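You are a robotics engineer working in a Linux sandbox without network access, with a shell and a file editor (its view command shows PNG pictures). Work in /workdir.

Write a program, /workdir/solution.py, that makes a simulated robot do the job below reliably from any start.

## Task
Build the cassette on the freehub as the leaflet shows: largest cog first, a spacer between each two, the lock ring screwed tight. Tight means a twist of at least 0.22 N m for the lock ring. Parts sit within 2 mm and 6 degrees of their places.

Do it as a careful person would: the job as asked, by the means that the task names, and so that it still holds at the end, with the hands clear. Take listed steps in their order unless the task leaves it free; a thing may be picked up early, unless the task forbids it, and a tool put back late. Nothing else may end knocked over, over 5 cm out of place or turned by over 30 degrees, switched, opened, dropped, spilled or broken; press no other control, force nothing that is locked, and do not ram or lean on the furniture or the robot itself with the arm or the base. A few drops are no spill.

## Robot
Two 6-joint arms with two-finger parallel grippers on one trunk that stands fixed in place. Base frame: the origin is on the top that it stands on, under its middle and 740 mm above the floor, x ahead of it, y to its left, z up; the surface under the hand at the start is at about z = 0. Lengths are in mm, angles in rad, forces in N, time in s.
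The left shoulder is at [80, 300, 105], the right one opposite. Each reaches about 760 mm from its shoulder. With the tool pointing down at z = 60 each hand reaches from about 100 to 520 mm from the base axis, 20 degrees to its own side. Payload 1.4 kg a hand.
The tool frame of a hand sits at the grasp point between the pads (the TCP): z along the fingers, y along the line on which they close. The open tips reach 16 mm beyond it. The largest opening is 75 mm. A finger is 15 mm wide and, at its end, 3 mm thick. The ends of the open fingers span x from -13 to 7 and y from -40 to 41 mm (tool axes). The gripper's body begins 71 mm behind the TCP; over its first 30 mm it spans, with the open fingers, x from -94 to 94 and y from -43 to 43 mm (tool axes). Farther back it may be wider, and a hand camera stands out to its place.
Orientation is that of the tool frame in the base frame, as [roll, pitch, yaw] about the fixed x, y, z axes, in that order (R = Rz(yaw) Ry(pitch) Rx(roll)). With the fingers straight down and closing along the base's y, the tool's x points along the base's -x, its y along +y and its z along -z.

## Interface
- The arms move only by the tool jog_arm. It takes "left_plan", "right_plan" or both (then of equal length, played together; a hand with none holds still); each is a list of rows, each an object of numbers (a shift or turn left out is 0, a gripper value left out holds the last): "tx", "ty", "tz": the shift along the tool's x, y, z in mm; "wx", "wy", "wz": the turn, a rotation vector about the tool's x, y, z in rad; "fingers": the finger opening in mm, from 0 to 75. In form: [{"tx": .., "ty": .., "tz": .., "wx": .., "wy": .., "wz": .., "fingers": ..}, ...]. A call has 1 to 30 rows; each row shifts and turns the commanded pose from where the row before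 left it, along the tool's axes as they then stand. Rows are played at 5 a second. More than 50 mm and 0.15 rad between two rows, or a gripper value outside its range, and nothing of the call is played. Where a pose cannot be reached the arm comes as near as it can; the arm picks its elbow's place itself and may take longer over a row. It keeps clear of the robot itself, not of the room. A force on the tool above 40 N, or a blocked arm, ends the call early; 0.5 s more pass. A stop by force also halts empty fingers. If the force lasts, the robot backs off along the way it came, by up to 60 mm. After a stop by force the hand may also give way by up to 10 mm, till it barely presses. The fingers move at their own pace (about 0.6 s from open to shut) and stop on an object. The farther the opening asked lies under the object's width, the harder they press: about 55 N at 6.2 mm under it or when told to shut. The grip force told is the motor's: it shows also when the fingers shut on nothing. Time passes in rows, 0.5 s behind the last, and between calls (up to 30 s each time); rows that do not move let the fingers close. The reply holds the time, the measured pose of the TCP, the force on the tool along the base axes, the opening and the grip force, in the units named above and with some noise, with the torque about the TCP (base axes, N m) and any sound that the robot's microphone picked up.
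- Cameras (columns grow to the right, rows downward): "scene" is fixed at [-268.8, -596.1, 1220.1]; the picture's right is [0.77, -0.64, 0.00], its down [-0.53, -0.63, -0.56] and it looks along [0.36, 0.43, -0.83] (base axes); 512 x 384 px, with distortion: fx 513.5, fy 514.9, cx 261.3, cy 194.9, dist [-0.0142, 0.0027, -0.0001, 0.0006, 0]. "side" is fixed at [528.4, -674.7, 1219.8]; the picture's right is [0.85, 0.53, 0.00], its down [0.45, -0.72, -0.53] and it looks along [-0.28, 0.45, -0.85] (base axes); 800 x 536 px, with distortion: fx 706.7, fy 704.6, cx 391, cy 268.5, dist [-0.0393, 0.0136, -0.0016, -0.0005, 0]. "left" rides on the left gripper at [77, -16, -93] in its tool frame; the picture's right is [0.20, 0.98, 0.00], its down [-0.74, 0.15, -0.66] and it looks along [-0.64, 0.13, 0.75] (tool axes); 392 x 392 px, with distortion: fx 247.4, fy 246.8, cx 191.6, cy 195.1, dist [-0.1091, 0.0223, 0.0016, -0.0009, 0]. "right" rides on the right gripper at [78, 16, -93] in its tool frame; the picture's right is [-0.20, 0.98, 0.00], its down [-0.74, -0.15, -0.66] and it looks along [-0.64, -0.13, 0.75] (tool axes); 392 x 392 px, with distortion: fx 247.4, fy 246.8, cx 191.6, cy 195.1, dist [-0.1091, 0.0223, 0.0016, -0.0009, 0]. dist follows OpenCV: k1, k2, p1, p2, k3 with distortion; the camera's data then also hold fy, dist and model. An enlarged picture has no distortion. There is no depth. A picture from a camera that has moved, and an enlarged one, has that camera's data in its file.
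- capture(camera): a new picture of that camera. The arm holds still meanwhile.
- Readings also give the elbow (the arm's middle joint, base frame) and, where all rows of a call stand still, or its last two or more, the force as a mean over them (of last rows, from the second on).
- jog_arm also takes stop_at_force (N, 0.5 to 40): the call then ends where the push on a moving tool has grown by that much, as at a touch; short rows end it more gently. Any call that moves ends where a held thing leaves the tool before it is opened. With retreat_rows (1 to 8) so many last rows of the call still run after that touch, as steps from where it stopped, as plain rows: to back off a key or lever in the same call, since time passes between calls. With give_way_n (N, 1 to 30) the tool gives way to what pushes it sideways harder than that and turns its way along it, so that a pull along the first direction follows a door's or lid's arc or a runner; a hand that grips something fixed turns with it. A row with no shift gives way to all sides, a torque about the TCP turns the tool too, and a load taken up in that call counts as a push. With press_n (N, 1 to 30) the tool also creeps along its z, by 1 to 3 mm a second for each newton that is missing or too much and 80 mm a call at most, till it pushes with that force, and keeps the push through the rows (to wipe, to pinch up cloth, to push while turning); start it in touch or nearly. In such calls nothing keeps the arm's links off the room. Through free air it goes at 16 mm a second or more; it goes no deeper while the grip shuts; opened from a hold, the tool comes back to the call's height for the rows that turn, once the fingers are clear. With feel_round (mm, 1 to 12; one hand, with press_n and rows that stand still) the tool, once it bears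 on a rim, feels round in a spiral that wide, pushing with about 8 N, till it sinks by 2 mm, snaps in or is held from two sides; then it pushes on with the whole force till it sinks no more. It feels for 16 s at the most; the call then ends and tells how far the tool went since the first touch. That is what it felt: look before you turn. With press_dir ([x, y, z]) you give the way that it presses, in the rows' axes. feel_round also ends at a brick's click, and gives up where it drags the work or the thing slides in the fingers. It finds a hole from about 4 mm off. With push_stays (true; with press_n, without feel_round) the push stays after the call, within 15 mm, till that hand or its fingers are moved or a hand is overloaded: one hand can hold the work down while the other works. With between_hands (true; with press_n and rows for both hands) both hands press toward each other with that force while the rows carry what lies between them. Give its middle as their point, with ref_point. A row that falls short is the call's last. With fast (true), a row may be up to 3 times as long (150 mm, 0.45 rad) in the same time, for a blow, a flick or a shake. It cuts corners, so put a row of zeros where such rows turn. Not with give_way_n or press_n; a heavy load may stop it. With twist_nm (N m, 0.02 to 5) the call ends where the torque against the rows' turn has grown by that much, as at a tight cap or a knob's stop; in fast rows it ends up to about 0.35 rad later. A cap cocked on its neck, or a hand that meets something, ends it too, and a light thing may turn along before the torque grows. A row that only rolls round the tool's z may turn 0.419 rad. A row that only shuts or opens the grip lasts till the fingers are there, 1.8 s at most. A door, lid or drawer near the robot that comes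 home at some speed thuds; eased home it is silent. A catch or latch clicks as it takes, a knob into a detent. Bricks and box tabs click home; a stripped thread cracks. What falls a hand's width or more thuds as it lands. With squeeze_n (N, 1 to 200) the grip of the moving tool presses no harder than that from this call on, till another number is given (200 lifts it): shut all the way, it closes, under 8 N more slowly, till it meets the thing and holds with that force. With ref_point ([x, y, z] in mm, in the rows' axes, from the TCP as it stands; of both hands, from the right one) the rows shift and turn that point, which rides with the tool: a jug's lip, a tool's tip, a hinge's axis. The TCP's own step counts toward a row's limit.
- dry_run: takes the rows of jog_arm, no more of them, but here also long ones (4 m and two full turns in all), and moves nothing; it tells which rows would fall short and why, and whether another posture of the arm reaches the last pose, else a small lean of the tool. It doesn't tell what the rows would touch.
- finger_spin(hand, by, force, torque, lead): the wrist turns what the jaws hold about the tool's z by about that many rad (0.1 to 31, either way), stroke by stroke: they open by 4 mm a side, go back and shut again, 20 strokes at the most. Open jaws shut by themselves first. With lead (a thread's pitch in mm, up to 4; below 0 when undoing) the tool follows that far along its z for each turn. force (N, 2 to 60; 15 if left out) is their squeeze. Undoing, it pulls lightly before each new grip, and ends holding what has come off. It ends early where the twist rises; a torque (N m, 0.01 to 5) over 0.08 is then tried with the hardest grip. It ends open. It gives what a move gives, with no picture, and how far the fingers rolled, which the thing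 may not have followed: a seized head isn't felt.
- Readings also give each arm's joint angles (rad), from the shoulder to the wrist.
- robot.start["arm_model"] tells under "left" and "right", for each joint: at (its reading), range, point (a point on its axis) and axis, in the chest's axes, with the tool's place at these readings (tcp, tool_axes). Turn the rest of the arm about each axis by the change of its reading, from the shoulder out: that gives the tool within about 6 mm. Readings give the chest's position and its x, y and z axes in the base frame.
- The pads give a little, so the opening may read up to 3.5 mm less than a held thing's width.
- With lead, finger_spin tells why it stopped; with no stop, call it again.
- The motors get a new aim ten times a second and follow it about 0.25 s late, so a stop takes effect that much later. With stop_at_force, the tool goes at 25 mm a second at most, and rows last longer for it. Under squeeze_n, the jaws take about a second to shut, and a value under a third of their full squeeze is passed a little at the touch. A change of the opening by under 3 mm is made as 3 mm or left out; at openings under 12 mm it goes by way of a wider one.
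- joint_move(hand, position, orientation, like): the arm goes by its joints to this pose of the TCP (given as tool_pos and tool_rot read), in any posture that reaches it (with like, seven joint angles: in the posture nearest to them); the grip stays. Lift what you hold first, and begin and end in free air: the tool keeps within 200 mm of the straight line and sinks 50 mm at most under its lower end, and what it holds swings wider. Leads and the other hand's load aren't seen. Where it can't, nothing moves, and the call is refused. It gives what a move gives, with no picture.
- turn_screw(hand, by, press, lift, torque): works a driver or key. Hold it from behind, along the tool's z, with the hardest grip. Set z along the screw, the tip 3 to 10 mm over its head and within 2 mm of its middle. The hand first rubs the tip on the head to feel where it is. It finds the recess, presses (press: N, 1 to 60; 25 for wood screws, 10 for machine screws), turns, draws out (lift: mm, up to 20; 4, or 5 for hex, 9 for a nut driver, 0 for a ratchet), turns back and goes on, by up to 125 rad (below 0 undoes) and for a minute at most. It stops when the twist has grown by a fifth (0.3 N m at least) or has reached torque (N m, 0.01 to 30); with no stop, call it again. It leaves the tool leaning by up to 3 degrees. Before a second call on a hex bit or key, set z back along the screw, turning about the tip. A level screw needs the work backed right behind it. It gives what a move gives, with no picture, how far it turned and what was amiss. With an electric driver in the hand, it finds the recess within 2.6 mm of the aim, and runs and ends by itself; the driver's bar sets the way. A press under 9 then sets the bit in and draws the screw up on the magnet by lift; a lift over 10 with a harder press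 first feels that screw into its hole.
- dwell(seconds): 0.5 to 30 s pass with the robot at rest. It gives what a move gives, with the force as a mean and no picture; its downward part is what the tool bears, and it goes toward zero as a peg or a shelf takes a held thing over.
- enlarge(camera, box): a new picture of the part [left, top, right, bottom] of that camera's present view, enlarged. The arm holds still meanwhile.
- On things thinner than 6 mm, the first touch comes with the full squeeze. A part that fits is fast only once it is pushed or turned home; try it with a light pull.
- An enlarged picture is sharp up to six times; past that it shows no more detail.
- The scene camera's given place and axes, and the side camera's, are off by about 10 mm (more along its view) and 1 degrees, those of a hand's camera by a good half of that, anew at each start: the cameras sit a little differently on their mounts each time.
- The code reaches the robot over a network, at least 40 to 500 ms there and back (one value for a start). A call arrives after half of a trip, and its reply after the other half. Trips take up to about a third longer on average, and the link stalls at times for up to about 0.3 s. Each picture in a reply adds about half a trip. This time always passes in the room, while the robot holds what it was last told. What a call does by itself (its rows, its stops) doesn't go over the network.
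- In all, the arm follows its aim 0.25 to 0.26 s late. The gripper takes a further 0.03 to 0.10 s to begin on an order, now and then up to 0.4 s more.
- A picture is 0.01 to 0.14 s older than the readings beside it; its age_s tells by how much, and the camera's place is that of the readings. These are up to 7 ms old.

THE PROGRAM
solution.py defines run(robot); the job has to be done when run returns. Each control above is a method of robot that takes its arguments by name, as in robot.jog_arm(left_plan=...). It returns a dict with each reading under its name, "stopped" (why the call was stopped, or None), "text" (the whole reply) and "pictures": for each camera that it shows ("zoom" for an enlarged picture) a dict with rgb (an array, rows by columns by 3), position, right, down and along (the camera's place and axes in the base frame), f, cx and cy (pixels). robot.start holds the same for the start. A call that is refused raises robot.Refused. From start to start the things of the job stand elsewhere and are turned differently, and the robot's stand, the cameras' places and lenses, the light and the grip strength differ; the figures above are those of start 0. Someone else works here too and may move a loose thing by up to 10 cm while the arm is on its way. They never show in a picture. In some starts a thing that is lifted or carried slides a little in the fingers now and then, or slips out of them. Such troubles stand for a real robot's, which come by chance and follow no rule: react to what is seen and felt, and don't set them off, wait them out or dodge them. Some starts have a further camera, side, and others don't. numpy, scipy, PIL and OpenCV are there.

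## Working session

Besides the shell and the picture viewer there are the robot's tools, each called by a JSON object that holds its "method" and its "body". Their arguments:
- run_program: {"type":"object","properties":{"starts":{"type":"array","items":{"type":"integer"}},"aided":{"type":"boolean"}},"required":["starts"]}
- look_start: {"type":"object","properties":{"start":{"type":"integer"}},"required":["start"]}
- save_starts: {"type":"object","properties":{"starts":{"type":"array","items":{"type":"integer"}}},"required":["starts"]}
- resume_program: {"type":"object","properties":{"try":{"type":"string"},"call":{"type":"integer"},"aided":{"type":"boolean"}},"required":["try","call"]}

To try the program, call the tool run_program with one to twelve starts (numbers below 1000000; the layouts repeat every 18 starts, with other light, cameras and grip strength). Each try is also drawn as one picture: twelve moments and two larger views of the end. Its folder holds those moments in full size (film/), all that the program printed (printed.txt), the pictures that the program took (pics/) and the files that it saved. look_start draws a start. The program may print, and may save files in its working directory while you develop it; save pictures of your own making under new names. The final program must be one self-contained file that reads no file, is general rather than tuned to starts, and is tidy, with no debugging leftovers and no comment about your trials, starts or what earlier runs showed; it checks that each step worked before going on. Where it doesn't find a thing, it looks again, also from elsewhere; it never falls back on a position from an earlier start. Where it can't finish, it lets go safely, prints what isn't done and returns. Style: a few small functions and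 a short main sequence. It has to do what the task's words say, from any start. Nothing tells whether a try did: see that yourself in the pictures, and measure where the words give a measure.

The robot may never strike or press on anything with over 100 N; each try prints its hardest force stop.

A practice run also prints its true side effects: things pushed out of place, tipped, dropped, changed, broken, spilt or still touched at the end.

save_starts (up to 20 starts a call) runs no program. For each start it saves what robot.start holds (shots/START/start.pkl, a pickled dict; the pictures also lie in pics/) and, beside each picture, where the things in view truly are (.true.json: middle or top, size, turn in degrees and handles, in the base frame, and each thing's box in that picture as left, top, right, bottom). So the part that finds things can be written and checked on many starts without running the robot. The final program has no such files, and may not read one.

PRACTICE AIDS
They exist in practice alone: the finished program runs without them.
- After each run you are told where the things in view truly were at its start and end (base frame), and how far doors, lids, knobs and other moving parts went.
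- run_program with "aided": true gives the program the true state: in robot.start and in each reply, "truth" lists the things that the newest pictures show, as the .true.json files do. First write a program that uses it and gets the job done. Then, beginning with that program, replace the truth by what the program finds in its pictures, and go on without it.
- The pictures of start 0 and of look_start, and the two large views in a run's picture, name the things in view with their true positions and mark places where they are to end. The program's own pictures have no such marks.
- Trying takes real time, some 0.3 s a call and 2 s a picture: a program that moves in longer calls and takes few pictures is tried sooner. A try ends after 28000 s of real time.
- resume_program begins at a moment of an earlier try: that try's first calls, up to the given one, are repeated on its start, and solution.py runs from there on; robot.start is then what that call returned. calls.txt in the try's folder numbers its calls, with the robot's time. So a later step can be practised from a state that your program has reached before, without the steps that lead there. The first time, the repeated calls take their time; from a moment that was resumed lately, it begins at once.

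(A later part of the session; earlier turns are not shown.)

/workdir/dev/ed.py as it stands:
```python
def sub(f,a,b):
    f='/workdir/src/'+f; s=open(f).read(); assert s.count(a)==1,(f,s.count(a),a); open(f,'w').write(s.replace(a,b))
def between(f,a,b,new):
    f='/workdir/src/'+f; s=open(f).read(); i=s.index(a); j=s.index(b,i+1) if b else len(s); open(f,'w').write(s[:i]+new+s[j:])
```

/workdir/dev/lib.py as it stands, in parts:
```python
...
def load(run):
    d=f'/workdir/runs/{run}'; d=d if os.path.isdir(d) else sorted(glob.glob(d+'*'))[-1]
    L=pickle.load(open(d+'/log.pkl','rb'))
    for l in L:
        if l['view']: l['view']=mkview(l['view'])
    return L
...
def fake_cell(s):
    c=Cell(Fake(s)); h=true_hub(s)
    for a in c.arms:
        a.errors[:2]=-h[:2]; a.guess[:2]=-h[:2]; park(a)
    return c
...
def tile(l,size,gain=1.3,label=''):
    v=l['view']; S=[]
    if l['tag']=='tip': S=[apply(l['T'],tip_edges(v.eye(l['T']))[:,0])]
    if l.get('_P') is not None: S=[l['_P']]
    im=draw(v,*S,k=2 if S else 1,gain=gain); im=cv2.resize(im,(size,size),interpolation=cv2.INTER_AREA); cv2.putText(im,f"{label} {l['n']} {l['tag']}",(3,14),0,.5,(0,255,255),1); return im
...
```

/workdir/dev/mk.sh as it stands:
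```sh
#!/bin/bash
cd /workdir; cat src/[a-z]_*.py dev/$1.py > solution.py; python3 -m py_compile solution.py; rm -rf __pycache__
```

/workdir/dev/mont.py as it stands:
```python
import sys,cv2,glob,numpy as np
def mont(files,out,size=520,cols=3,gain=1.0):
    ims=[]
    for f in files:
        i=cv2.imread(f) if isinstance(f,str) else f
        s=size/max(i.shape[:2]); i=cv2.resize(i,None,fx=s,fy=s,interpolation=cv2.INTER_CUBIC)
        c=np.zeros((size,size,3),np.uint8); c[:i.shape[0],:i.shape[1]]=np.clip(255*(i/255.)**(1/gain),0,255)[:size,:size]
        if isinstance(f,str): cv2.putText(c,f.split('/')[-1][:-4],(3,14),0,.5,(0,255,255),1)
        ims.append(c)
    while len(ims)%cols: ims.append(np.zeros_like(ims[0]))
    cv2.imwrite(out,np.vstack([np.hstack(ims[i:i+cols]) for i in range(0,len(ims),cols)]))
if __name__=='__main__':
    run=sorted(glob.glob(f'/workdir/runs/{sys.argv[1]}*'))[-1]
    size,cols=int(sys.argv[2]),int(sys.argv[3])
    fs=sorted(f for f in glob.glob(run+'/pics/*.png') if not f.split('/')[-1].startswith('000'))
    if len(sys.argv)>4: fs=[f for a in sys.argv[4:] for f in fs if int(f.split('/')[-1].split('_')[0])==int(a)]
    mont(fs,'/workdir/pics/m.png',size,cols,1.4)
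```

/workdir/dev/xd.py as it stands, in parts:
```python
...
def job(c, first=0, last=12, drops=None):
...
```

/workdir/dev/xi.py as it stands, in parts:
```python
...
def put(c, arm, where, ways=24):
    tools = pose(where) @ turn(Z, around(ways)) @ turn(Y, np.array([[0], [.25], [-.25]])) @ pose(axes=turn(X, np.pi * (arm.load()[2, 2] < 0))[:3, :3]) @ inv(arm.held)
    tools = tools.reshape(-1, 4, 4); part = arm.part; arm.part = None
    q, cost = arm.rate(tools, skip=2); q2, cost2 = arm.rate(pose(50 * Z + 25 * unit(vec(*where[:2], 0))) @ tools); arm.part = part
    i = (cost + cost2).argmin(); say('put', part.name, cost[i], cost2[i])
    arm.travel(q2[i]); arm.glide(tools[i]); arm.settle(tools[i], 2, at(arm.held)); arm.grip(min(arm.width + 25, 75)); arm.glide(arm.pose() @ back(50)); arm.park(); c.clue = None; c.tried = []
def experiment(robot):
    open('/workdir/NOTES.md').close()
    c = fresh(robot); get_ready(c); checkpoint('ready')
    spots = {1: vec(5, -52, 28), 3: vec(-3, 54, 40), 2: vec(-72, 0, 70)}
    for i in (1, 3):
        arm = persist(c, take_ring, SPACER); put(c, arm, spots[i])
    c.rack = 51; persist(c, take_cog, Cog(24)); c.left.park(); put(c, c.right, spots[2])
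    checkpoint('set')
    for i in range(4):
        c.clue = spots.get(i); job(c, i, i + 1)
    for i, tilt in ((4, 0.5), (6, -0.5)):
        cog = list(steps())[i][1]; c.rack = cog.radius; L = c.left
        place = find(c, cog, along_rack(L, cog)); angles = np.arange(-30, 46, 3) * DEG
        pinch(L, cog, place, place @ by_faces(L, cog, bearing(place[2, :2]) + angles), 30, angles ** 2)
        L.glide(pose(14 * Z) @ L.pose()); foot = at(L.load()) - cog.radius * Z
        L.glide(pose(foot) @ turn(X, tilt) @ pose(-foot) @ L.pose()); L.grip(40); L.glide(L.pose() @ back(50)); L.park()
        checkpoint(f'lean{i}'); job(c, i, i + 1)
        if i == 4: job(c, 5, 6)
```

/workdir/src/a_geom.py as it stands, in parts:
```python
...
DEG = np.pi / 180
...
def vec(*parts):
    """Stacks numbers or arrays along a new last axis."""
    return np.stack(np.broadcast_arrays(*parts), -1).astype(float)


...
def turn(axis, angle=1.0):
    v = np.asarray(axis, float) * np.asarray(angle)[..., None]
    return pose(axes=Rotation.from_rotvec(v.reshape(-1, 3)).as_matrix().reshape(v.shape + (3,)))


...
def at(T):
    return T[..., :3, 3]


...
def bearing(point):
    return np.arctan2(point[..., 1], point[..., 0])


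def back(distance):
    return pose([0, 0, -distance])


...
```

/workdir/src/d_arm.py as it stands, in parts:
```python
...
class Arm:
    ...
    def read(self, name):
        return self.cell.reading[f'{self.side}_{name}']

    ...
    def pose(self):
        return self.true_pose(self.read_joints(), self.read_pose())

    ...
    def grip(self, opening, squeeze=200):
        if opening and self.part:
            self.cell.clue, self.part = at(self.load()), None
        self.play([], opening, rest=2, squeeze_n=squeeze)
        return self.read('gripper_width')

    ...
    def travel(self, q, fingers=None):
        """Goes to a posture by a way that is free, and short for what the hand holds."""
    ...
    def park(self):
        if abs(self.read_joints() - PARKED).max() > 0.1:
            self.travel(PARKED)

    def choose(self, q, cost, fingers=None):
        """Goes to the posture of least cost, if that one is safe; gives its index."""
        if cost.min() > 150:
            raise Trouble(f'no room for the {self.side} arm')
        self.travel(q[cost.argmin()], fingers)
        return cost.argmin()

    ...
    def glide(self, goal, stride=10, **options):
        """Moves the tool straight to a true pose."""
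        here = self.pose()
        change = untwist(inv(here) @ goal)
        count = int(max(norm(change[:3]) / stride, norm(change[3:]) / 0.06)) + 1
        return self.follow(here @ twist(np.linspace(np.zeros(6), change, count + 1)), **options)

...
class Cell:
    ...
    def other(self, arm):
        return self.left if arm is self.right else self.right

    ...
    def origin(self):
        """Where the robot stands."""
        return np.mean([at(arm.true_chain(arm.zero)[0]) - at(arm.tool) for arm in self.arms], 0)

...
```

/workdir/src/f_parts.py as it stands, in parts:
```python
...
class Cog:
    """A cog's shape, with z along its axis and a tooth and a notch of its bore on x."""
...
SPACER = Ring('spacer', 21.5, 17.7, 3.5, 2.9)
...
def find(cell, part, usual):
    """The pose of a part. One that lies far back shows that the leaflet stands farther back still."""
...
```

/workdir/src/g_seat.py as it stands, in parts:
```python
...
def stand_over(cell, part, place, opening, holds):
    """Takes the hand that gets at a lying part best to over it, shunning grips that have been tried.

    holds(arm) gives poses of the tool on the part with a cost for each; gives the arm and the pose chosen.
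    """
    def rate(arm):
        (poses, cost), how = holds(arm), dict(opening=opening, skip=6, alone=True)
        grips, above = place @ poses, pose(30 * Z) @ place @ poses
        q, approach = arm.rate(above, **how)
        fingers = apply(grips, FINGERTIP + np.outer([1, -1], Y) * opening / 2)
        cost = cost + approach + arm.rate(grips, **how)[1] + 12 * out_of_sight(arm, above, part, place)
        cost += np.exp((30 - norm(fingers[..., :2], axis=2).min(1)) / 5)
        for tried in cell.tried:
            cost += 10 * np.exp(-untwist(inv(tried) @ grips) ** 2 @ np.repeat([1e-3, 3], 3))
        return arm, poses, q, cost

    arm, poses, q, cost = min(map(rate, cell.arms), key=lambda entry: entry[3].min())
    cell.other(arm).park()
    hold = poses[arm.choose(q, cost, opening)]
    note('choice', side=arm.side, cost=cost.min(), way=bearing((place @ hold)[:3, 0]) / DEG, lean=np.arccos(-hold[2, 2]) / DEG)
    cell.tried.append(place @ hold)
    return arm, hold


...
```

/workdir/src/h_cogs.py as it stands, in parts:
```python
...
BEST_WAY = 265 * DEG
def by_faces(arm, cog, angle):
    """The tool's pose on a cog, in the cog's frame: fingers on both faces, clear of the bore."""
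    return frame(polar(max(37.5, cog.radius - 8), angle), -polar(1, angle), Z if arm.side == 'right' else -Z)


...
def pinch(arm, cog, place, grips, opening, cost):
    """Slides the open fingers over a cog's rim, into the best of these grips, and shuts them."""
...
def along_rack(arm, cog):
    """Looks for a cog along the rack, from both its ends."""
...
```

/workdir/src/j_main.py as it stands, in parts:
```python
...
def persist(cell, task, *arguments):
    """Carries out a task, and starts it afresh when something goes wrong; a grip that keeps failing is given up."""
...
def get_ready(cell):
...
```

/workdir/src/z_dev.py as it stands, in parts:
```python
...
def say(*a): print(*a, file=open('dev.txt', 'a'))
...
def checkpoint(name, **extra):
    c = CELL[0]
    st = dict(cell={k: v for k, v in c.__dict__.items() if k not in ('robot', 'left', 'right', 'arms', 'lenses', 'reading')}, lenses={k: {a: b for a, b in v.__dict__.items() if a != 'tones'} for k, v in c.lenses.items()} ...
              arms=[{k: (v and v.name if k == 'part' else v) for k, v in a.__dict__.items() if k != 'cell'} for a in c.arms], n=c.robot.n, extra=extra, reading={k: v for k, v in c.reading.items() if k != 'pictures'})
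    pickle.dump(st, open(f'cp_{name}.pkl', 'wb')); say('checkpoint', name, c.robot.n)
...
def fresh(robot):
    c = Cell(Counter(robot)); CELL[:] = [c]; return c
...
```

{"method": "run_program", "body": {"starts": [216,230]}}

```text
start 216: the program ran to its end; ended at 1395 s after 663 calls; force stops 1, the hardest at 40 N; side effects: none; picture: runs/043_start216/film.png
truly, at the start (base frame, mm): twenty-eight tooth cog middle [290.0, 241.0, 64.0], turned 89.0 degrees; cog spacer middle [226.0, -251.0, 17.0], turned -93.0 degrees; twenty-four tooth cog middle [290.0, 143.0, 57.0], turned 90.0 degrees; cog spacer middle [214.0, -327.0, 17.0], turned -90.0 degrees; twenty-one tooth cog middle [290.0, 343.0, 50.0], turned 90.0 degrees; cog spacer middle [220.0, -400.0, 17.0], turned -90.0 degrees; eighteen tooth cog middle [289.0, 95.0, 44.0], turned 0.0 degrees; cog spacer middle [308.0, -262.0, 14.0], turned -87.0 degrees; sixteen tooth cog middle [289.0, 195.0, 40.0], turned 0.0 degrees; cog spacer middle [309.0, -338.0, 14.0], turned -90.0 degrees; fourteen tooth cog middle [288.0, 295.0, 36.0], turned 0.0 degrees; lock ring middle [310.0, -400.0, 20.0], turned -90.0 degrees; leaflet middle [508.0, -45.0, 133.0], turned -92.0 degrees; small enamel tin middle [580.0, 530.0, 36.0], turned -110.0 degrees; enamel mug middle [580.0, -630.0, 40.0], turned -76.0 degrees
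truly, at the end (base frame, mm): twenty-eight tooth cog middle [240.0, -51.0, 93.0], turned -170.0 degrees; cog spacer middle [240.0, -50.0, 107.0], turned -128.0 degrees; twenty-four tooth cog middle [240.0, -51.0, 99.0], turned -129.0 degrees; cog spacer middle [240.0, -50.0, 96.0], turned 54.0 degrees; twenty-one tooth cog middle [240.0, -51.0, 104.0], turned -170.0 degrees; cog spacer middle [220.0, -400.0, 17.0], turned -90.0 degrees; eighteen tooth cog middle [240.0, -51.0, 110.0], turned 32.0 degrees; cog spacer middle [240.0, -50.0, 101.0], turned -116.0 degrees; sixteen tooth cog middle [289.0, 195.0, 40.0], turned 0.0 degrees; cog spacer middle [245.0, -100.0, 8.0], turned -55.0 degrees; fourteen tooth cog middle [288.0, 293.0, 36.0], turned 51.0 degrees; lock ring middle [310.0, -400.0, 20.0], turned -90.0 degrees; leaflet middle [508.0, -45.0, 133.0], turned -92.0 degrees; small enamel tin middle [580.0, 530.0, 36.0], turned -110.0 degrees; enamel mug middle [580.0, -630.0, 40.0], turned -76.0 degrees
DONE 223 481.6
the right arm did not get there; trying again
the right arm did not get there; trying again
the right arm did not get there; trying again
the right arm did not get there; trying again
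the right arm: stopped in row 1 (right hand): the force on the tool passed its limit at 40 N (the readings are from after the stop); the commanded pose is now the measured one; trying again
the right arm did not get there; trying again
the right arm did not get there; trying again
DONE 359 775.8
DONE 438 934.8
the left arm: stopped in row 1 (left hand): the arm was blocked (hand on something outside); the commanded pose is now the measured one; trying again
DONE 507 1066.2
DONE 566 1210.0
DONE 598 1262.8
DONE 663 1395.2

start 230: the program ran to its end; ended at 283 s after 136 calls; force stops 0; side effects: cs spacer2 is still touched; picture: runs/043_start230/film.png
truly, at the start (base frame, mm): twenty-eight tooth cog middle [340.0, 443.0, 65.0], turned 90.0 degrees; cog spacer middle [270.0, -50.0, 17.0], turned -90.0 degrees; twenty-four tooth cog middle [340.0, 343.0, 57.0], turned 90.0 degrees; cog spacer middle [269.0, -136.0, 14.0], turned -82.0 degrees; twenty-one tooth cog middle [340.0, 543.0, 50.0], turned 90.0 degrees; cog spacer middle [270.0, -200.0, 17.0], turned -90.0 degrees; eighteen tooth cog middle [339.0, 295.0, 44.0], turned 0.0 degrees; cog spacer middle [360.0, -50.0, 17.0], turned -90.0 degrees; sixteen tooth cog middle [339.0, 395.0, 40.0], turned 0.0 degrees; cog spacer middle [360.0, -125.0, 17.0], turned -90.0 degrees; fourteen tooth cog middle [338.0, 495.0, 36.0], turned 0.0 degrees; lock ring middle [360.0, -200.0, 20.0], turned -90.0 degrees; enamel mug middle [630.0, -430.0, 40.0], turned -76.0 degrees; leaflet middle [552.0, 28.0, 133.0], turned -90.0 degrees
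truly, at the end (base frame, mm): twenty-eight tooth cog middle [340.0, 443.0, 65.0], turned 90.0 degrees; cog spacer middle [270.0, -50.0, 17.0], turned -90.0 degrees; twenty-four tooth cog middle [340.0, 343.0, 57.0], turned 90.0 degrees; cog spacer middle [290.0, 224.0, 102.0], turned -95.0 degrees; twenty-one tooth cog middle [340.0, 543.0, 50.0], turned 90.0 degrees; cog spacer middle [265.0, -209.0, 14.0], turned -101.0 degrees; eighteen tooth cog middle [339.0, 295.0, 44.0], turned 0.0 degrees; cog spacer middle [360.0, -50.0, 17.0], turned -90.0 degrees; sixteen tooth cog middle [339.0, 395.0, 40.0], turned 0.0 degrees; cog spacer middle [291.0, 96.0, 8.0], turned -90.0 degrees; fourteen tooth cog middle [338.0, 495.0, 36.0], turned 0.0 degrees; lock ring middle [360.0, -200.0, 20.0], turned -90.0 degrees; leaflet middle [552.0, 28.0, 133.0], turned -90.0 degrees
the right hand did not get hold of the spacer; trying again
FAILED Trouble('something is in the way of the right hand')
```

```bash
cd /workdir; echo 230; awk '/checkpoint ready/,0' runs/043_start230/dev.txt | grep -vE "^ " | cut -c1-150 | tail -32; echo 216; awk '/checkpoint set/,/checkpoint p4/' runs/043_start216/dev.txt | grep -vE "hook|tip \{|above|sink|laid" | cut -c1-140 | head -90
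```

```text
230
checkpoint ready 67
[69] ring {'T': [77.6, -275.8, 9.5, -0.9, -2.7, 0.2], 'score': 0.97, 'share': 0.99}
[70] ring {'T': [74.0, -275.4, 14.6, -0.5, -0.5, -0.0], 'score': 0.98, 'share': 0.95}
[71] choice {'side': 'right', 'cost': 0.47, 'way': -89.74, 'lean': 30.0}
[74] ring {'T': [73.6, -272.8, 16.3, -0.6, -0.1, -0.0], 'score': 0.83, 'share': 0.86}
[79] down {'lift': 0.0, 'off': [-0.89, -0.03, -0.16], 'F': [1.1, 1.2, -0.2]}
[80] felt {'excess': -1.2}
[81] shut {'w': 41.4, 'name': 'spacer'}
put spacer 10.89948557617322 0.012972901857955701
[94] ring {'T': [-16.2, -350.7, 14.0, -0.5, -0.4, -0.0], 'score': 0.98, 'share': 0.95}
[95] ring {'T': [-16.4, -350.4, 15.1, -0.4, -0.1, -0.0], 'score': 0.98, 'share': 0.97}
[97] choice {'side': 'right', 'cost': 0.35, 'way': -89.92, 'lean': 30.0}
[100] ring {'T': [-16.8, -347.9, 16.4, -0.6, 0.0, -0.0], 'score': 0.78, 'share': 0.84}
[111] down {'lift': 0.0, 'off': [-0.05, -0.06, -0.06], 'F': [1.8, -0.3, 0.3]}
[112] felt {'excess': -43.0}
[112] trouble {'why': 'the right hand did not get hold of the spacer'}
[119] ring {'T': [-18.4, -287.0, 14.0, -4.4, -9.3, 0.5], 'score': 0.93, 'share': 0.92}
[120] ring {'T': [-17.0, -286.3, 11.7, -3.3, -10.2, -0.3], 'score': 0.89, 'share': 0.92}
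[121] choice {'side': 'right', 'cost': 10.0, 'way': -84.91, 'lean': 30.0}
[124] ring {'T': [-18.2, -283.4, 12.9, -3.2, -9.6, -0.3], 'score': 0.69, 'share': 0.75}
[130] down {'lift': 1.0, 'off': [-0.39, 0.17, 1.48], 'F': [-1.9, -3.9, 9.0]}
[131] felt {'excess': -1.0}
[132] shut {'w': 41.4, 'name': 'spacer'}
put spacer 85.1988288293765 8.976893088586216
Traceback (most recent call last):
<run_path>.Trouble: something is in the way of the right hand

216
checkpoint set 162
PART 0 28T cog
[164] cog {'teeth': 28, 'T': [49.1, 291.5, 65.6, 73.0, 72.1, -66.7], 'share': 0.71}
[165] cog {'teeth': 28, 'T': [49.1, 291.7, 65.5, 73.0, 72.2, -66.7], 'share': 0.73}
[165] choice {'cost': 0.22}
[172] shut {'w': 1.6, 'name': '28T cog'}
[178] cog {'teeth': 28, 'T': [-34.5, 55.8, 201.2, 132.4, -47.2, -79.2], 'share': 0.78}
[178] choice {'cost': 0.04}
[188] shut {'w': 1.6, 'name': '28T cog'}
[195] cog {'teeth': 28, 'T': [17.5, -0.5, 157.1, -5.0, -19.3, -170.7], 'share': 0.74}
[199] cog {'teeth': 28, 'T': [-1.4, 1.4, 143.3, -4.2, -17.0, -169.2], 'share': 0.79}
[221] seated {'name': '28T cog', 'dz': -0.01, 'share': 0.85}
rows 0
checkpoint p1 221
PART 1 spacer
[225] ring {'T': [18.6, 0.4, 93.6, -0.1, -4.2, 0.1], 'score': -0.0, 'share': 0.44}
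[226] seated {'name': 'spacer', 'dz': -0.58, 'share': 0.16}
[228] ring {'T': [9.3, -49.8, -0.2, -6.6, 3.5, 0.3], 'score': 0.54, 'share': 0.55}
[229] ring {'T': [8.4, -49.1, 3.7, -0.9, -0.5, 0.8], 'score': 0.54, 'share': 0.54}
[232] trouble {'why': 'the right arm did not get there'}
[239] ring {'T': [18.6, 13.9, 93.9, 1.9, -3.7, -0.0], 'score': -0.0, 'share': 0.42}
[240] seated {'name': 'spacer', 'dz': 0.9, 'share': 0.18}
[242] ring {'T': [6.3, -47.8, 3.8, -1.3, 0.3, 0.0], 'score': 0.78, 'share': 0.8}
[243] ring {'T': [6.0, -47.9, 4.7, -0.3, -0.1, -0.0], 'score': 0.82, 'share': 0.81}
[246] trouble {'why': 'the right arm did not get there'}
[253] ring {'T': [4.8, -0.6, 124.9, -22.9, 1.2, -0.2], 'score': 0.0, 'share': 0.34}
[254] seated {'name': 'spacer', 'dz': -0.98, 'share': 0.2}
[256] ring {'T': [9.0, -49.1, -1.2, -4.2, -0.2, 0.0], 'score': 0.79, 'share': 0.77}
[257] ring {'T': [6.4, -48.5, 4.8, -0.1, 0.1, 0.0], 'score': 0.75, 'share': 0.74}
[260] trouble {'why': 'the right arm did not get there'}
[267] ring {'T': [18.4, 14.1, 93.1, 1.9, -3.6, -0.2], 'score': -0.0, 'share': 0.42}
[268] seated {'name': 'spacer', 'dz': -0.48, 'share': 0.18}
[270] ring {'T': [6.9, -47.6, 3.5, -0.6, 0.1, 0.0], 'score': 0.87, 'share': 0.83}
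[271] ring {'T': [6.3, -47.5, 4.7, -0.2, 0.2, -0.0], 'score': 0.91, 'share': 0.79}
[274] trouble {'why': 'the right arm did not get there'}
[281] ring {'T': [10.1, 21.6, 92.4, 3.3, -2.3, 0.2], 'score': 0.0, 'share': 0.5}
[282] seated {'name': 'spacer', 'dz': -0.45, 'share': 0.17}
[284] ring {'T': [7.1, -47.9, 2.3, -0.9, -0.2, -0.0], 'score': 0.75, 'share': 0.79}
[285] ring {'T': [6.1, -47.6, 4.5, -0.3, -0.1, -0.0], 'score': 0.75, 'share': 0.77}
[287] choice {'side': 'right', 'cost': 7.59, 'way': -15.0, 'lean': 45.0}
[288] ring {'T': [4.3, -47.6, 6.7, -0.5, -0.3, 0.0], 'score': 0.94, 'share': 0.9}
[290] STOP jog_arm stopped in row 1 (right hand): the force on the tool passed its limit at 40 N (the reading
[291] trouble {'why': 'the right arm: stopped in row 1 (right hand): the force on the tool passed its limit at 40 N (the readings are from a
[298] ring {'T': [18.6, 13.8, 93.9, 2.0, -3.5, -0.6], 'score': -0.0, 'share': 0.44}
[299] seated {'name': 'spacer', 'dz': 0.03, 'share': 0.17}
[301] ring {'T': [6.0, -47.7, 3.5, -1.7, 0.6, -0.0], 'score': 0.76, 'share': 0.79}
[302] ring {'T': [5.5, -47.8, 4.9, -0.4, 0.2, 0.2], 'score': 0.78, 'share': 0.82}
[304] trouble {'why': 'the right arm did not get there'}
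[311] ring {'T': [18.9, 14.3, 92.9, 2.3, -3.9, -0.2], 'score': -0.0, 'share': 0.44}
[312] seated {'name': 'spacer', 'dz': 0.67, 'share': 0.17}
[314] ring {'T': [6.7, -47.9, 2.5, 0.0, -0.6, -0.1], 'score': 0.91, 'share': 0.88}
[315] ring {'T': [5.9, -47.9, 4.4, -0.3, 0.1, 0.1], 'score': 0.91, 'share': 0.86}
[317] trouble {'why': 'the right arm did not get there'}
[324] ring {'T': [21.0, 3.3, 94.7, 0.4, -3.1, 0.4], 'score': 0.0, 'share': 0.39}
[325] seated {'name': 'spacer', 'dz': -1.19, 'share': 0.22}
[327] ring {'T': [-4.9, 60.2, 0.5, -13.5, -0.4, 0.1], 'score': 0.44, 'share': 0.45}
[329] ring {'T': [-24.8, -279.0, 15.1, 0.3, -1.0, 0.0], 'score': 0.98, 'share': 0.96}
[330] ring {'T': [-24.8, -278.9, 15.9, 0.3, -1.2, -0.0], 'score': 0.98, 'share': 0.95}
[331] choice {'side': 'right', 'cost': 0.57, 'way': 89.63, 'lean': 18.0}
[334] ring {'T': [-27.2, -279.8, 16.2, 0.1, -1.2, 0.0], 'score': 0.97, 'share': 0.97}
[338] down {'lift': 0.0, 'off': [-0.14, 0.21, -0.71], 'F': [-0.4, 0.0, 0.3]}
[339] felt {'excess': -1.1}
[340] shut {'w': 41.5, 'name': 'spacer'}
[344] ring {'T': [11.6, 8.4, 157.6, 1.8, -8.9, 144.1], 'score': 0.98, 'share': 0.88}
[347] ring {'T': [1.5, 8.1, 154.6, 9.5, -5.9, 0.5], 'score': 0.98, 'share': 0.92}
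[358] seated {'name': 'spacer', 'dz': -0.34, 'share': 0.85}
rows 0
checkpoint p2 358
PART 2 24T cog
[361] cog {'teeth': 24, 'T': [4.6, 4.7, 106.9, -6.7, 10.9, 5.3], 'share': 0.22}
[362] seated {'name': '24T cog', 'dz': -0.88, 'share': 0.06}
[364] cog {'teeth': 24, 'T': [-90.8, 6.0, 2.7, -0.1, 0.4, 53.6], 'share': 0.86}
[365] cog {'teeth': 24, 'T': [-90.6, 6.0, 2.5, -0.3, 0.1, -66.5], 'share': 0.83}
[367] choice {'side': 'right', 'cost': -0.38, 'way': -30.0, 'lean': 0.0}
[368] cog {'teeth': 24, 'T': [-89.1, 3.8, 1.3, -0.3, -0.1, -66.5], 'share': 0.8}
[374] down {'tip': [-11.96, -31.33, -2.34], 'F': [-0.7, 2.4, 10.3]}
[375] shut {'w': 33.5, 'name': '24T cog'}
[379] cog {'teeth': 24, 'T': [-17.6, 14.4, 182.3, 24.8, 19.6, -73.4], 'share': 0.75}
[379] choice {'cost': 0.05}
[385] shut {'w': 1.6, 'name': '24T cog'}
[392] cog {'teeth': 24, 'T': [-32.9, 55.2, 205.9, 92.9, -87.3, -56.5], 'share': 0.84}
[392] choice {'cost': 0.04}
[401] shut {'w': 1.6, 'name': '24T cog'}
[408] cog {'teeth': 24, 'T': [-0.1, -9.9, 164.7, -6.4, 12.5, 108.8], 'share': 0.71}
[411] cog {'teeth': 24, 'T': [-0.0, 1.4, 142.6, -12.1, 1.0, -9.8], 'share': 0.79}
[436] seated {'name': '24T cog', 'dz': -0.17, 'share': 0.8}
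rows 0
checkpoint p3 436
PART 3 spacer
[440] ring {'T': [18.9, 14.1, 93.1, 2.1, -4.4, 0.0], 'score': -0.0, 'share': 0.42}
```

```bash
cd /workdir; python3 - <<'E'
exec(open('dev/lib.py').read())
np.set_printoptions(precision=2)
T=pickle.load(open('/workdir/runs/043_start216/trace.pkl','rb'))
for t in T:
    if t[0] in (227,230,231,244,245,286,287,289,290): print(t[0],t[1],t[2][-4:-1],np.round(t[3]),np.round(t[4]),np.round(t[5]-t[4]),np.array(t[6])[[0,1,3,4,5,6]])
T=pickle.load(open('/workdir/runs/043_start230/trace.pkl','rb'))
for t in T:
    if 97<=t[0]<=112: print(t[0],t[1],t[2][-5:-3],np.round(t[3]),np.round(t[4],1),np.round(t[5]-t[4],1))
L=load('043_start216'); L2=load('043_start230')
a=[l for l in L if l['view'] and l['n'] in (285,288)]+[l for l in L2 if l['view'] and l['n'] in (74,100,119,124)]
mont([tile(l,360,1.3,'') for l in a],'pics/m.png',360,3)
E
grep -h "felt" runs/0{39,43}*/dev.txt | awk '{print $NF}' | tr -d '}' | sort -n | tr '\n' ' '
```

```text
227 right ['scan_bench', 'scan', 'travel'] [-0.  1.  2.] [ 215. -127.  149.] [-17. -14.  -1.] [ 0.68 -0.6   2.24  1.02  1.62  1.52]
230 right ['stand_over', 'choose', 'travel'] [0. 1. 1.] [ 293. -143.  114.] [-52.  34. -63.] [ 0.65 -0.56  2.45  0.46  1.48 -0.78]
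231 right ['stand_over', 'choose', 'travel'] [  2. -12.   9.] [ 290. -111.   74.] [-50.   2. -23.] [ 0.67 -0.58  2.77  0.14  1.3  -1.93]
244 right ['stand_over', 'choose', 'travel'] [1. 0. 2.] [ 275. -111.  191.] [ -37.    4. -140.] [ 0.56 -0.68  2.34  0.53  1.1  -0.93]
245 right ['stand_over', 'choose', 'travel'] [ 3. -1.  7.] [266. -90. 102.] [-28. -17. -51.] [ 0.72 -0.72  2.8   0.13  1.19 -1.94]
286 right ['stand_over', 'choose', 'travel'] [0. 1. 2.] [ 269. -135.  103.] [-31.  28. -51.] [ 0.64 -0.61  2.51  0.55  1.28 -1.24]
287 right ['stand_over', 'choose', 'travel'] [1. 0. 2.] [ 240. -108.   53.] [-2.  1. -2.] [ 0.73 -0.7   2.84  0.27  1.19 -1.93]
289 right ['settle', 'glide', 'follow'] [ 0. -2.  1.] [ 236. -106.   27.] [-2.  1. -3.] [ 0.74 -0.63  2.94  0.1   1.19 -1.93]
290 right ['settle', 'glide', 'follow'] [0. 1. 0.] [ 238. -104.   24.] [ -4.  -2. -10.] [ 0.74 -0.6   2.96  0.04  1.18 -1.93]
97 right ['take_ring', 'stand_over'] [-0.  0. -0.] [ 270.6 -202.8   61.8] [ 1.5 -0.3 -2.4]
98 right ['feel_for_ring', 'settle'] [0. 2. 2.] [ 272.7 -203.7   52.1] [ 0.7  0.5 -3.2]
99 right ['persist', 'take_ring'] [-0.  1.  1.] [ 272.7 -203.7   52.1] [ 0.7  0.5 -3.2]
101 right ['touch_down', 'settle'] [ 1. -1.  1.] [ 272.5 -201.6   38.6] [-0.5  2.3 -3. ]
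102 right ['touch_down', 'settle'] [-1. -0.  1.] [ 271.  -198.1   37.2] [ 0.   0.6 -1.4]
103 right ['touch_down', 'settle'] [ 0. -1. -1.] [ 270.6 -197.9   37.1] [ 1.  -1.3  0.3]
104 right ['touch_down', 'settle'] [-1.  1.  0.] [ 270.3 -199.4   36.6] [ 2.2 -1.7  2.5]
105 right ['touch_down', 'settle'] [-0.  1. -1.] [ 269.6 -200.7   38. ] [ 4.2 -0.9  3.3]
106 right ['touch_down', 'settle'] [-1.  1. -2.] [ 270.7 -200.7   38.7] [ 5.  -0.   3.4]
107 right ['touch_down', 'settle'] [1. 1. 1.] [ 277.5 -197.4   37.6] [-0.9 -2.1 -3.4]
108 right ['touch_down', 'settle'] [-1.  0.  0.] [ 270.6 -200.9   29.5] [-0.1 -0.9 -2.1]
109 right ['touch_down', 'settle'] [ 0. -1.  0.] [ 269.7 -200.    28.7] [ 1.7 -0.4 -0. ]
110 right ['touch_down', 'settle'] [-2. -1. -1.] [ 269.8 -201.2   28.5] [3.3 1.1 2.2]
111 right ['touch_down', 'settle'] [ 2. -0.  0.] [ 271.5 -199.6   30.7] [3.3 1.2 2.4]
112 right ['persist', 'take_ring'] [ 0.  0. -1.] [ 272.1 -198.6   31.6] [2.7 0.2 1.5]
-43.0 -40.8 -7.5 -1.5 -1.4 -1.4 -1.3 -1.3 -1.3 -1.2 -1.2 -1.2 -1.2 -1.1 -1.1 -1.1 -1.1 -1.1 -1.1 -1.1 -1.1 -1.1 -1.1 -1.1 -1.1 -1.1 -1.1 -1.1 -1.1 -1.0 -1.0 -1.0 -1.0 -1.0 -1.0 -1.0 -1.0 -1.0 -1.0 -1.0 -1.0 -1.0 -1.0 -1.0 -1.0 -0.8 -0.6 -0.5 -0.5 -0.4 0.7 3.5 3.8 3.8 3.8 3.8 3.9 4.0 4.1 
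```

View /workdir/pics/m.png

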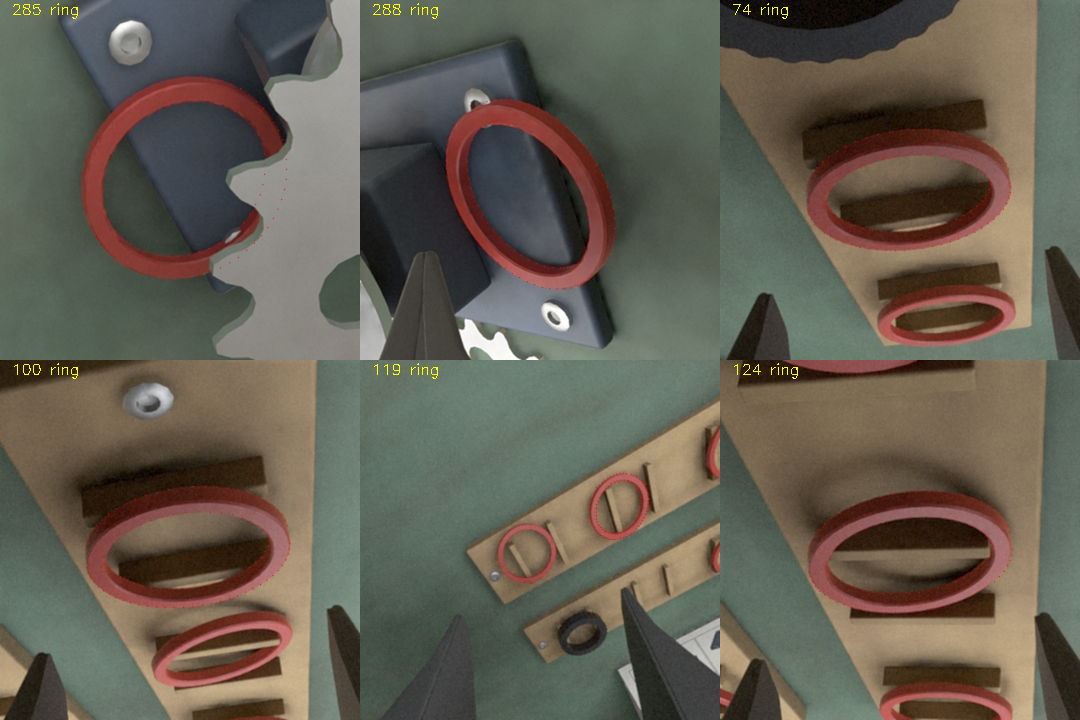

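```bash
cd /workdir; awk '/^PART 3/,0' runs/043_start216/dev.txt | grep -vE "hook|tip \{|above|sink|laid|^rows|checkp" | cut -c1-150 | awk 'NR<=16 || /PART|trouble|STOP|choice|shut/ || (NR>18 && NR<34)' | head -60; python3 - <<'E'
exec(open('dev/lib.py').read())
c=fake_cell(0); print(c.right.limits)
import collections
M=collections.defaultdict(list)
for d in sorted(glob.glob('/workdir/runs/039*')+glob.glob('/workdir/runs/043*')):
    for t in pickle.load(open(d+'/trace.pkl','rb')):
        if t[6][3]>2.6: M[(d[-3:],t[1],t[2][0] if t[2][0] not in('persist','add','job') else t[2][-3])].append((round(t[6][3],2),int(np.linalg.norm(t[5]-t[4]))))
for k,v in M.items(): print(k,len(v),max(v),max(x[1] for x in v))
E
```

```text
PART 3 spacer
[440] ring {'T': [18.9, 14.1, 93.1, 2.1, -4.4, 0.0], 'score': -0.0, 'share': 0.42}
[441] seated {'name': 'spacer', 'dz': -0.42, 'share': 0.21}
[444] ring {'T': [-5.5, 57.3, 1.6, -14.2, -1.1, -1.4], 'score': 1.0, 'share': 0.89}
[445] ring {'T': [-6.0, 57.7, 2.3, -14.0, -0.2, -0.2], 'score': 1.0, 'share': 0.99}
[447] choice {'side': 'right', 'cost': 12.02, 'way': -90.0, 'lean': 45.0}
[448] ring {'T': [-6.2, 58.8, 6.6, -14.2, -0.1, -0.0], 'score': 0.99, 'share': 0.85}
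[454] down {'tip': [-5.33, 57.82, 1.66], 'F': [-0.1, -1.8, 2.4]}
[455] dragged {'tip': [-34.32, 92.6, 2.1], 'F': [1.9, -2.8, 2.8]}
[459] ring {'T': [-38.1, 91.1, 0.5, -0.2, 1.3, -0.1], 'score': 0.99, 'share': 0.98}
[460] ring {'T': [-37.5, 91.2, -0.2, 0.1, 0.6, -0.0], 'score': 1.0, 'share': 0.97}
[462] choice {'side': 'left', 'cost': 24.53, 'way': 160.05, 'lean': 36.0}
[465] ring {'T': [-35.0, 90.1, 0.0, 0.1, -0.1, -0.0], 'score': 0.98, 'share': 0.94}
[470] STOP jog_arm stopped in row 1 (left hand): the arm was blocked (hand on something outside); the command
[471] trouble {'why': 'the left arm: stopped in row 1 (left hand): the arm was blocked (hand on something outside); the commanded pose is now the meas
[477] ring {'T': [-38.4, 89.6, -4.2, -0.0, -0.2, 0.0], 'score': 1.0, 'share': 1.0}
[479] choice {'side': 'left', 'cost': 30.06, 'way': 119.99, 'lean': 30.0}
[482] ring {'T': [-35.3, 88.0, -0.7, 0.2, 0.1, -0.0], 'score': 1.0, 'share': 0.97}
[487] bears {'lead': [1.92, -0.05, -13.84], 'F': [-3.8, 5.8, 18.2], 'push': 11}
[487] down {'lift': 0.0, 'off': [-0.71, 0.08, 3.37], 'F': [-3.8, 5.8, 18.2]}
[488] felt {'excess': -1.1}
[489] shut {'w': 41.2, 'name': 'spacer'}
[492] ring {'T': [11.1, -17.0, 158.2, -7.1, -3.7, -3.4], 'score': 0.99, 'share': 0.84}
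[495] ring {'T': [3.6, -6.2, 152.0, -10.0, -5.1, -0.4], 'score': 0.99, 'share': 0.8}
[506] seated {'name': 'spacer', 'dz': -0.18, 'share': 0.88}
[509] cog {'teeth': 21, 'T': [43.8, 242.2, 46.9, 55.9, -89.4, 87.4], 'share': 0.22}
[512] cog {'teeth': 21, 'T': [48.6, 148.3, 47.7, 27.8, -109.1, 112.0], 'share': 0.28}
[515] cog {'teeth': 21, 'T': [49.0, 392.4, 52.6, 29.9, -113.6, 108.3], 'share': 0.76}
[516] cog {'teeth': 21, 'T': [49.0, 392.7, 52.4, 29.8, -113.6, 108.3], 'share': 0.81}
[516] choice {'cost': 0.08}
[521] shut {'w': 1.6, 'name': '21T cog'}
PART 4 21T cog
[529] choice {'cost': 1.88}
[534] shut {'w': 1.6, 'name': '21T cog'}
[539] choice {'cost': 0.02}
[544] shut {'w': 1.6, 'name': '21T cog'}
PART 5 spacer
[571] choice {'side': 'right', 'cost': 0.04, 'way': -90.02, 'lean': 18.0}
[582] shut {'w': 41.5, 'name': 'spacer'}
[604] choice {'cost': 0.06}
[614] shut {'w': 1.2, 'name': '18T cog'}
PART 6 18T cog
[624] choice {'side': 'left', 'cost': 24.5, 'way': 30.0, 'lean': 0.0}
[632] shut {'w': 20.8, 'name': '18T cog'}
[636] choice {'cost': 0.01}
[641] shut {'w': 1.6, 'name': '18T cog'}
[[-2.58 -1.54  0.03 -1.54  0.03 -2.06]
 [ 3.02  2.06  3.05  1.54  3.11  2.06]]
('200', 'right', 'add_cog') 9 (2.72, 2) 4
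('201', 'right', 'add_cog') 6 (2.68, 2) 5
('202', 'left', 'get_ready') 1 (2.63, 0) 0
('202', 'right', 'thread_cog') 12 (2.68, 5) 5
('202', 'right', 'add_cog') 27 (2.78, 2) 5
('204', 'right', 'thread_cog') 5 (2.63, 6) 6
('204', 'right', 'add_cog') 15 (2.75, 4) 7
('216', 'right', 'run') 2 (2.99, 3) 3
('216', 'right', 'experiment') 2 (3.01, 1) 24
('216', 'right', 'put') 2 (3.01, 2) 4
('216', 'right', 'thread_cog') 49 (2.86, 3) 24
('216', 'right', 'add_cog') 27 (2.96, 24) 25
('216', 'right', 'drag_out') 5 (2.84, 2) 60
('216', 'right', 'loosen') 5 (2.96, 2) 5
('216', 'right', 'glide') 5 (2.88, 7) 7
('216', 'right', 'touch_down') 2 (2.96, 10) 10
```

```bash
cd /workdir; python3 - <<'E'
exec(open('dev/ed.py').read())
sub('g_seat.py',"""    cell.other(arm).park()
    hold = poses[arm.choose(q, cost, opening)]
""","""    hold = poses[cost.argmin()]
    cell.tried.append(place @ hold)
    cell.other(arm).park()
    arm.choose(q, cost, opening)
""")
sub('g_seat.py',"    cell.tried.append(place @ hold)\n    return arm, hold","    return arm, hold")
s=open('dev/xi.py').read(); s=s[:s.index('def experiment')]
open('dev/xj.py','w').write(s+'''def crooked(c, cog, up, tilt):
    c.rack = cog.radius; L = c.left; c.clue = None
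    place = find(c, cog, along_rack(L, cog)); angles = np.arange(-30, 46, 3) * DEG
    pinch(L, cog, place, place @ by_faces(L, cog, bearing(place[2, :2]) + angles), 30, angles ** 2)
    L.glide(pose(up * Z) @ L.pose(), rest=1); foot = at(L.load()) - (cog.radius - 3) * Z
    L.glide(pose(foot) @ turn(X, tilt) @ pose(-foot) @ L.pose(), rest=1); L.grip(40); L.glide(L.pose() @ back(50)); L.park()
def experiment(robot):
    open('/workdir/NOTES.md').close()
    c = fresh(robot); get_ready(c); checkpoint('ready'); k = int(c.origin()[1] < -70)
    arm = persist(c, take_ring, SPACER); put(c, arm, [vec(5, -52, 28), vec(-48, -15, 28)][k])
    c.rack = 60; persist(c, take_cog, Cog(28)); c.left.park(); R = c.right
    tool = pose([vec(-45, -40, 150), vec(20, -58, 150)][k]) @ turn(Z, BEST_WAY - bearing(at(inv(R.held)))) @ turn(X, 0) @ inv(R.held)
    R.travel(R.rate(pose(15 * Z) @ tool)[0]); R.glide(tool); R.grip(30); R.glide(R.pose() @ back(60)); R.park(); c.clue = vec(-20, -40, 0); c.tried = []
    checkpoint('set'); job(c, 0, 1); c.clue = vec(0, -50, 0); job(c, 1, 2)
    for teeth, up, tilt in ((14, 7, 0.55), (16, 6, -0.5)):
        cog = Cog(teeth); crooked(c, cog, up, tilt); say('PART lean', teeth); checkpoint(f'lean{teeth}')
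        persist(c, take_cog, cog); say('GOT', teeth); persist(c, let_go); c.tried = []
''')
E
dev/mk.sh xj
```

```text
(no output)
```

{"method": "run_program", "body": {"starts": [221,219]}}

```text
start 221: the program ran to its end; ended at 1026 s after 432 calls; force stops 0; side effects: none; picture: runs/044_start221/film.png
truly, at the start (base frame, mm): twenty-eight tooth cog middle [340.0, 293.0, 65.0], turned 90.0 degrees; cog spacer middle [270.0, -200.0, 17.0], turned -90.0 degrees; twenty-four tooth cog middle [340.0, 193.0, 57.0], turned 90.0 degrees; cog spacer middle [270.0, -275.0, 17.0], turned -90.0 degrees; twenty-one tooth cog middle [340.0, 393.0, 50.0], turned 90.0 degrees; cog spacer middle [270.0, -350.0, 17.0], turned -90.0 degrees; eighteen tooth cog middle [339.0, 145.0, 44.0], turned 0.0 degrees; cog spacer middle [357.0, -209.0, 14.0], turned -96.0 degrees; sixteen tooth cog middle [339.0, 245.0, 40.0], turned 0.0 degrees; cog spacer middle [356.0, -275.0, 17.0], turned -95.0 degrees; fourteen tooth cog middle [338.0, 345.0, 36.0], turned 0.0 degrees; lock ring middle [355.0, -352.0, 20.0], turned -88.0 degrees; leaflet middle [507.0, -79.0, 133.0], turned -87.0 degrees; enamel mug middle [630.0, -580.0, 40.0], turned -76.0 degrees; small enamel tin middle [630.0, 580.0, 36.0], turned -110.0 degrees
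truly, at the end (base frame, mm): twenty-eight tooth cog middle [290.0, 0.0, 93.0], turned -133.0 degrees; cog spacer middle [270.0, -200.0, 17.0], turned -90.0 degrees; twenty-four tooth cog middle [340.0, 193.0, 57.0], turned 90.0 degrees; cog spacer middle [270.0, -275.0, 17.0], turned -90.0 degrees; twenty-one tooth cog middle [340.0, 393.0, 50.0], turned 90.0 degrees; cog spacer middle [270.0, -350.0, 17.0], turned -90.0 degrees; eighteen tooth cog middle [339.0, 145.0, 44.0], turned 0.0 degrees; cog spacer middle [290.0, 1.0, 96.0], turned 72.0 degrees; sixteen tooth cog middle [156.0, -100.0, 35.0], turned -119.0 degrees; cog spacer middle [356.0, -275.0, 17.0], turned -95.0 degrees; fourteen tooth cog middle [185.0, -113.0, 1.0], turned -146.0 degrees; lock ring middle [355.0, -352.0, 20.0], turned -88.0 degrees; leaflet middle [507.0, -79.0, 133.0], turned -87.0 degrees; enamel mug middle [630.0, -580.0, 40.0], turned -76.0 degrees; small enamel tin middle [630.0, 580.0, 36.0], turned -110.0 degrees
the left arm: stopped in row 25 (left hand): the held thing left the tool; the commanded pose is now the measured one; trying again
the right arm: stopped in row 2 (left hand): the held thing left the tool; the commanded pose is now the measured one; trying again
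DONE 247 621.7
the right arm did not get there; trying again
the right arm did not get there; trying again
DONE 325 768.1

start 219: the program ran to its end; ended at 651 s after 271 calls; force stops 0; side effects: none; picture: runs/044_start219/film.png
truly, at the start (base frame, mm): twenty-eight tooth cog middle [340.0, 393.0, 65.0], turned 90.0 degrees; cog spacer middle [276.0, -102.0, 17.0], turned -90.0 degrees; twenty-four tooth cog middle [340.0, 293.0, 57.0], turned 90.0 degrees; cog spacer middle [274.0, -184.0, 14.0], turned -90.0 degrees; twenty-one tooth cog middle [340.0, 493.0, 50.0], turned 90.0 degrees; cog spacer middle [270.0, -250.0, 17.0], turned -90.0 degrees; eighteen tooth cog middle [339.0, 245.0, 44.0], turned 0.0 degrees; cog spacer middle [360.0, -100.0, 17.0], turned -90.0 degrees; sixteen tooth cog middle [339.0, 345.0, 40.0], turned 0.0 degrees; cog spacer middle [363.0, -164.0, 14.0], turned -89.0 degrees; fourteen tooth cog middle [338.0, 445.0, 36.0], turned 0.0 degrees; lock ring middle [360.0, -250.0, 20.0], turned -90.0 degrees; leaflet middle [559.0, 82.0, 133.0], turned -74.0 degrees; enamel mug middle [630.0, -480.0, 40.0], turned -76.0 degrees
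truly, at the end (base frame, mm): twenty-eight tooth cog middle [290.0, 100.0, 93.0], turned 149.0 degrees; cog spacer middle [276.0, -114.0, 14.0], turned -106.0 degrees; twenty-four tooth cog middle [340.0, 293.0, 57.0], turned 90.0 degrees; cog spacer middle [274.0, -184.0, 14.0], turned -90.0 degrees; twenty-one tooth cog middle [340.0, 493.0, 50.0], turned 90.0 degrees; cog spacer middle [270.0, -250.0, 17.0], turned -90.0 degrees; eighteen tooth cog middle [339.0, 245.0, 44.0], turned 0.0 degrees; cog spacer middle [319.0, -113.0, 7.0], turned -135.0 degrees; sixteen tooth cog middle [339.0, 345.0, 40.0], turned 0.0 degrees; cog spacer middle [290.0, 100.0, 96.0], turned -119.0 degrees; fourteen tooth cog middle [340.0, 444.0, 36.0], turned 163.0 degrees; lock ring middle [360.0, -250.0, 20.0], turned -90.0 degrees; enamel mug middle [630.0, -480.0, 40.0], turned -76.0 degrees; leaflet middle [559.0, 82.0, 133.0], turned -74.0 degrees; small enamel tin middle [630.0, 680.0, 36.0], turned -110.0 degrees
DONE 209 528.6
DONE 260 629.4
FAILED Trouble('the left arm: stopped in row 11 (left hand): the held thing left the tool; the commanded pose is now the measured one')
```

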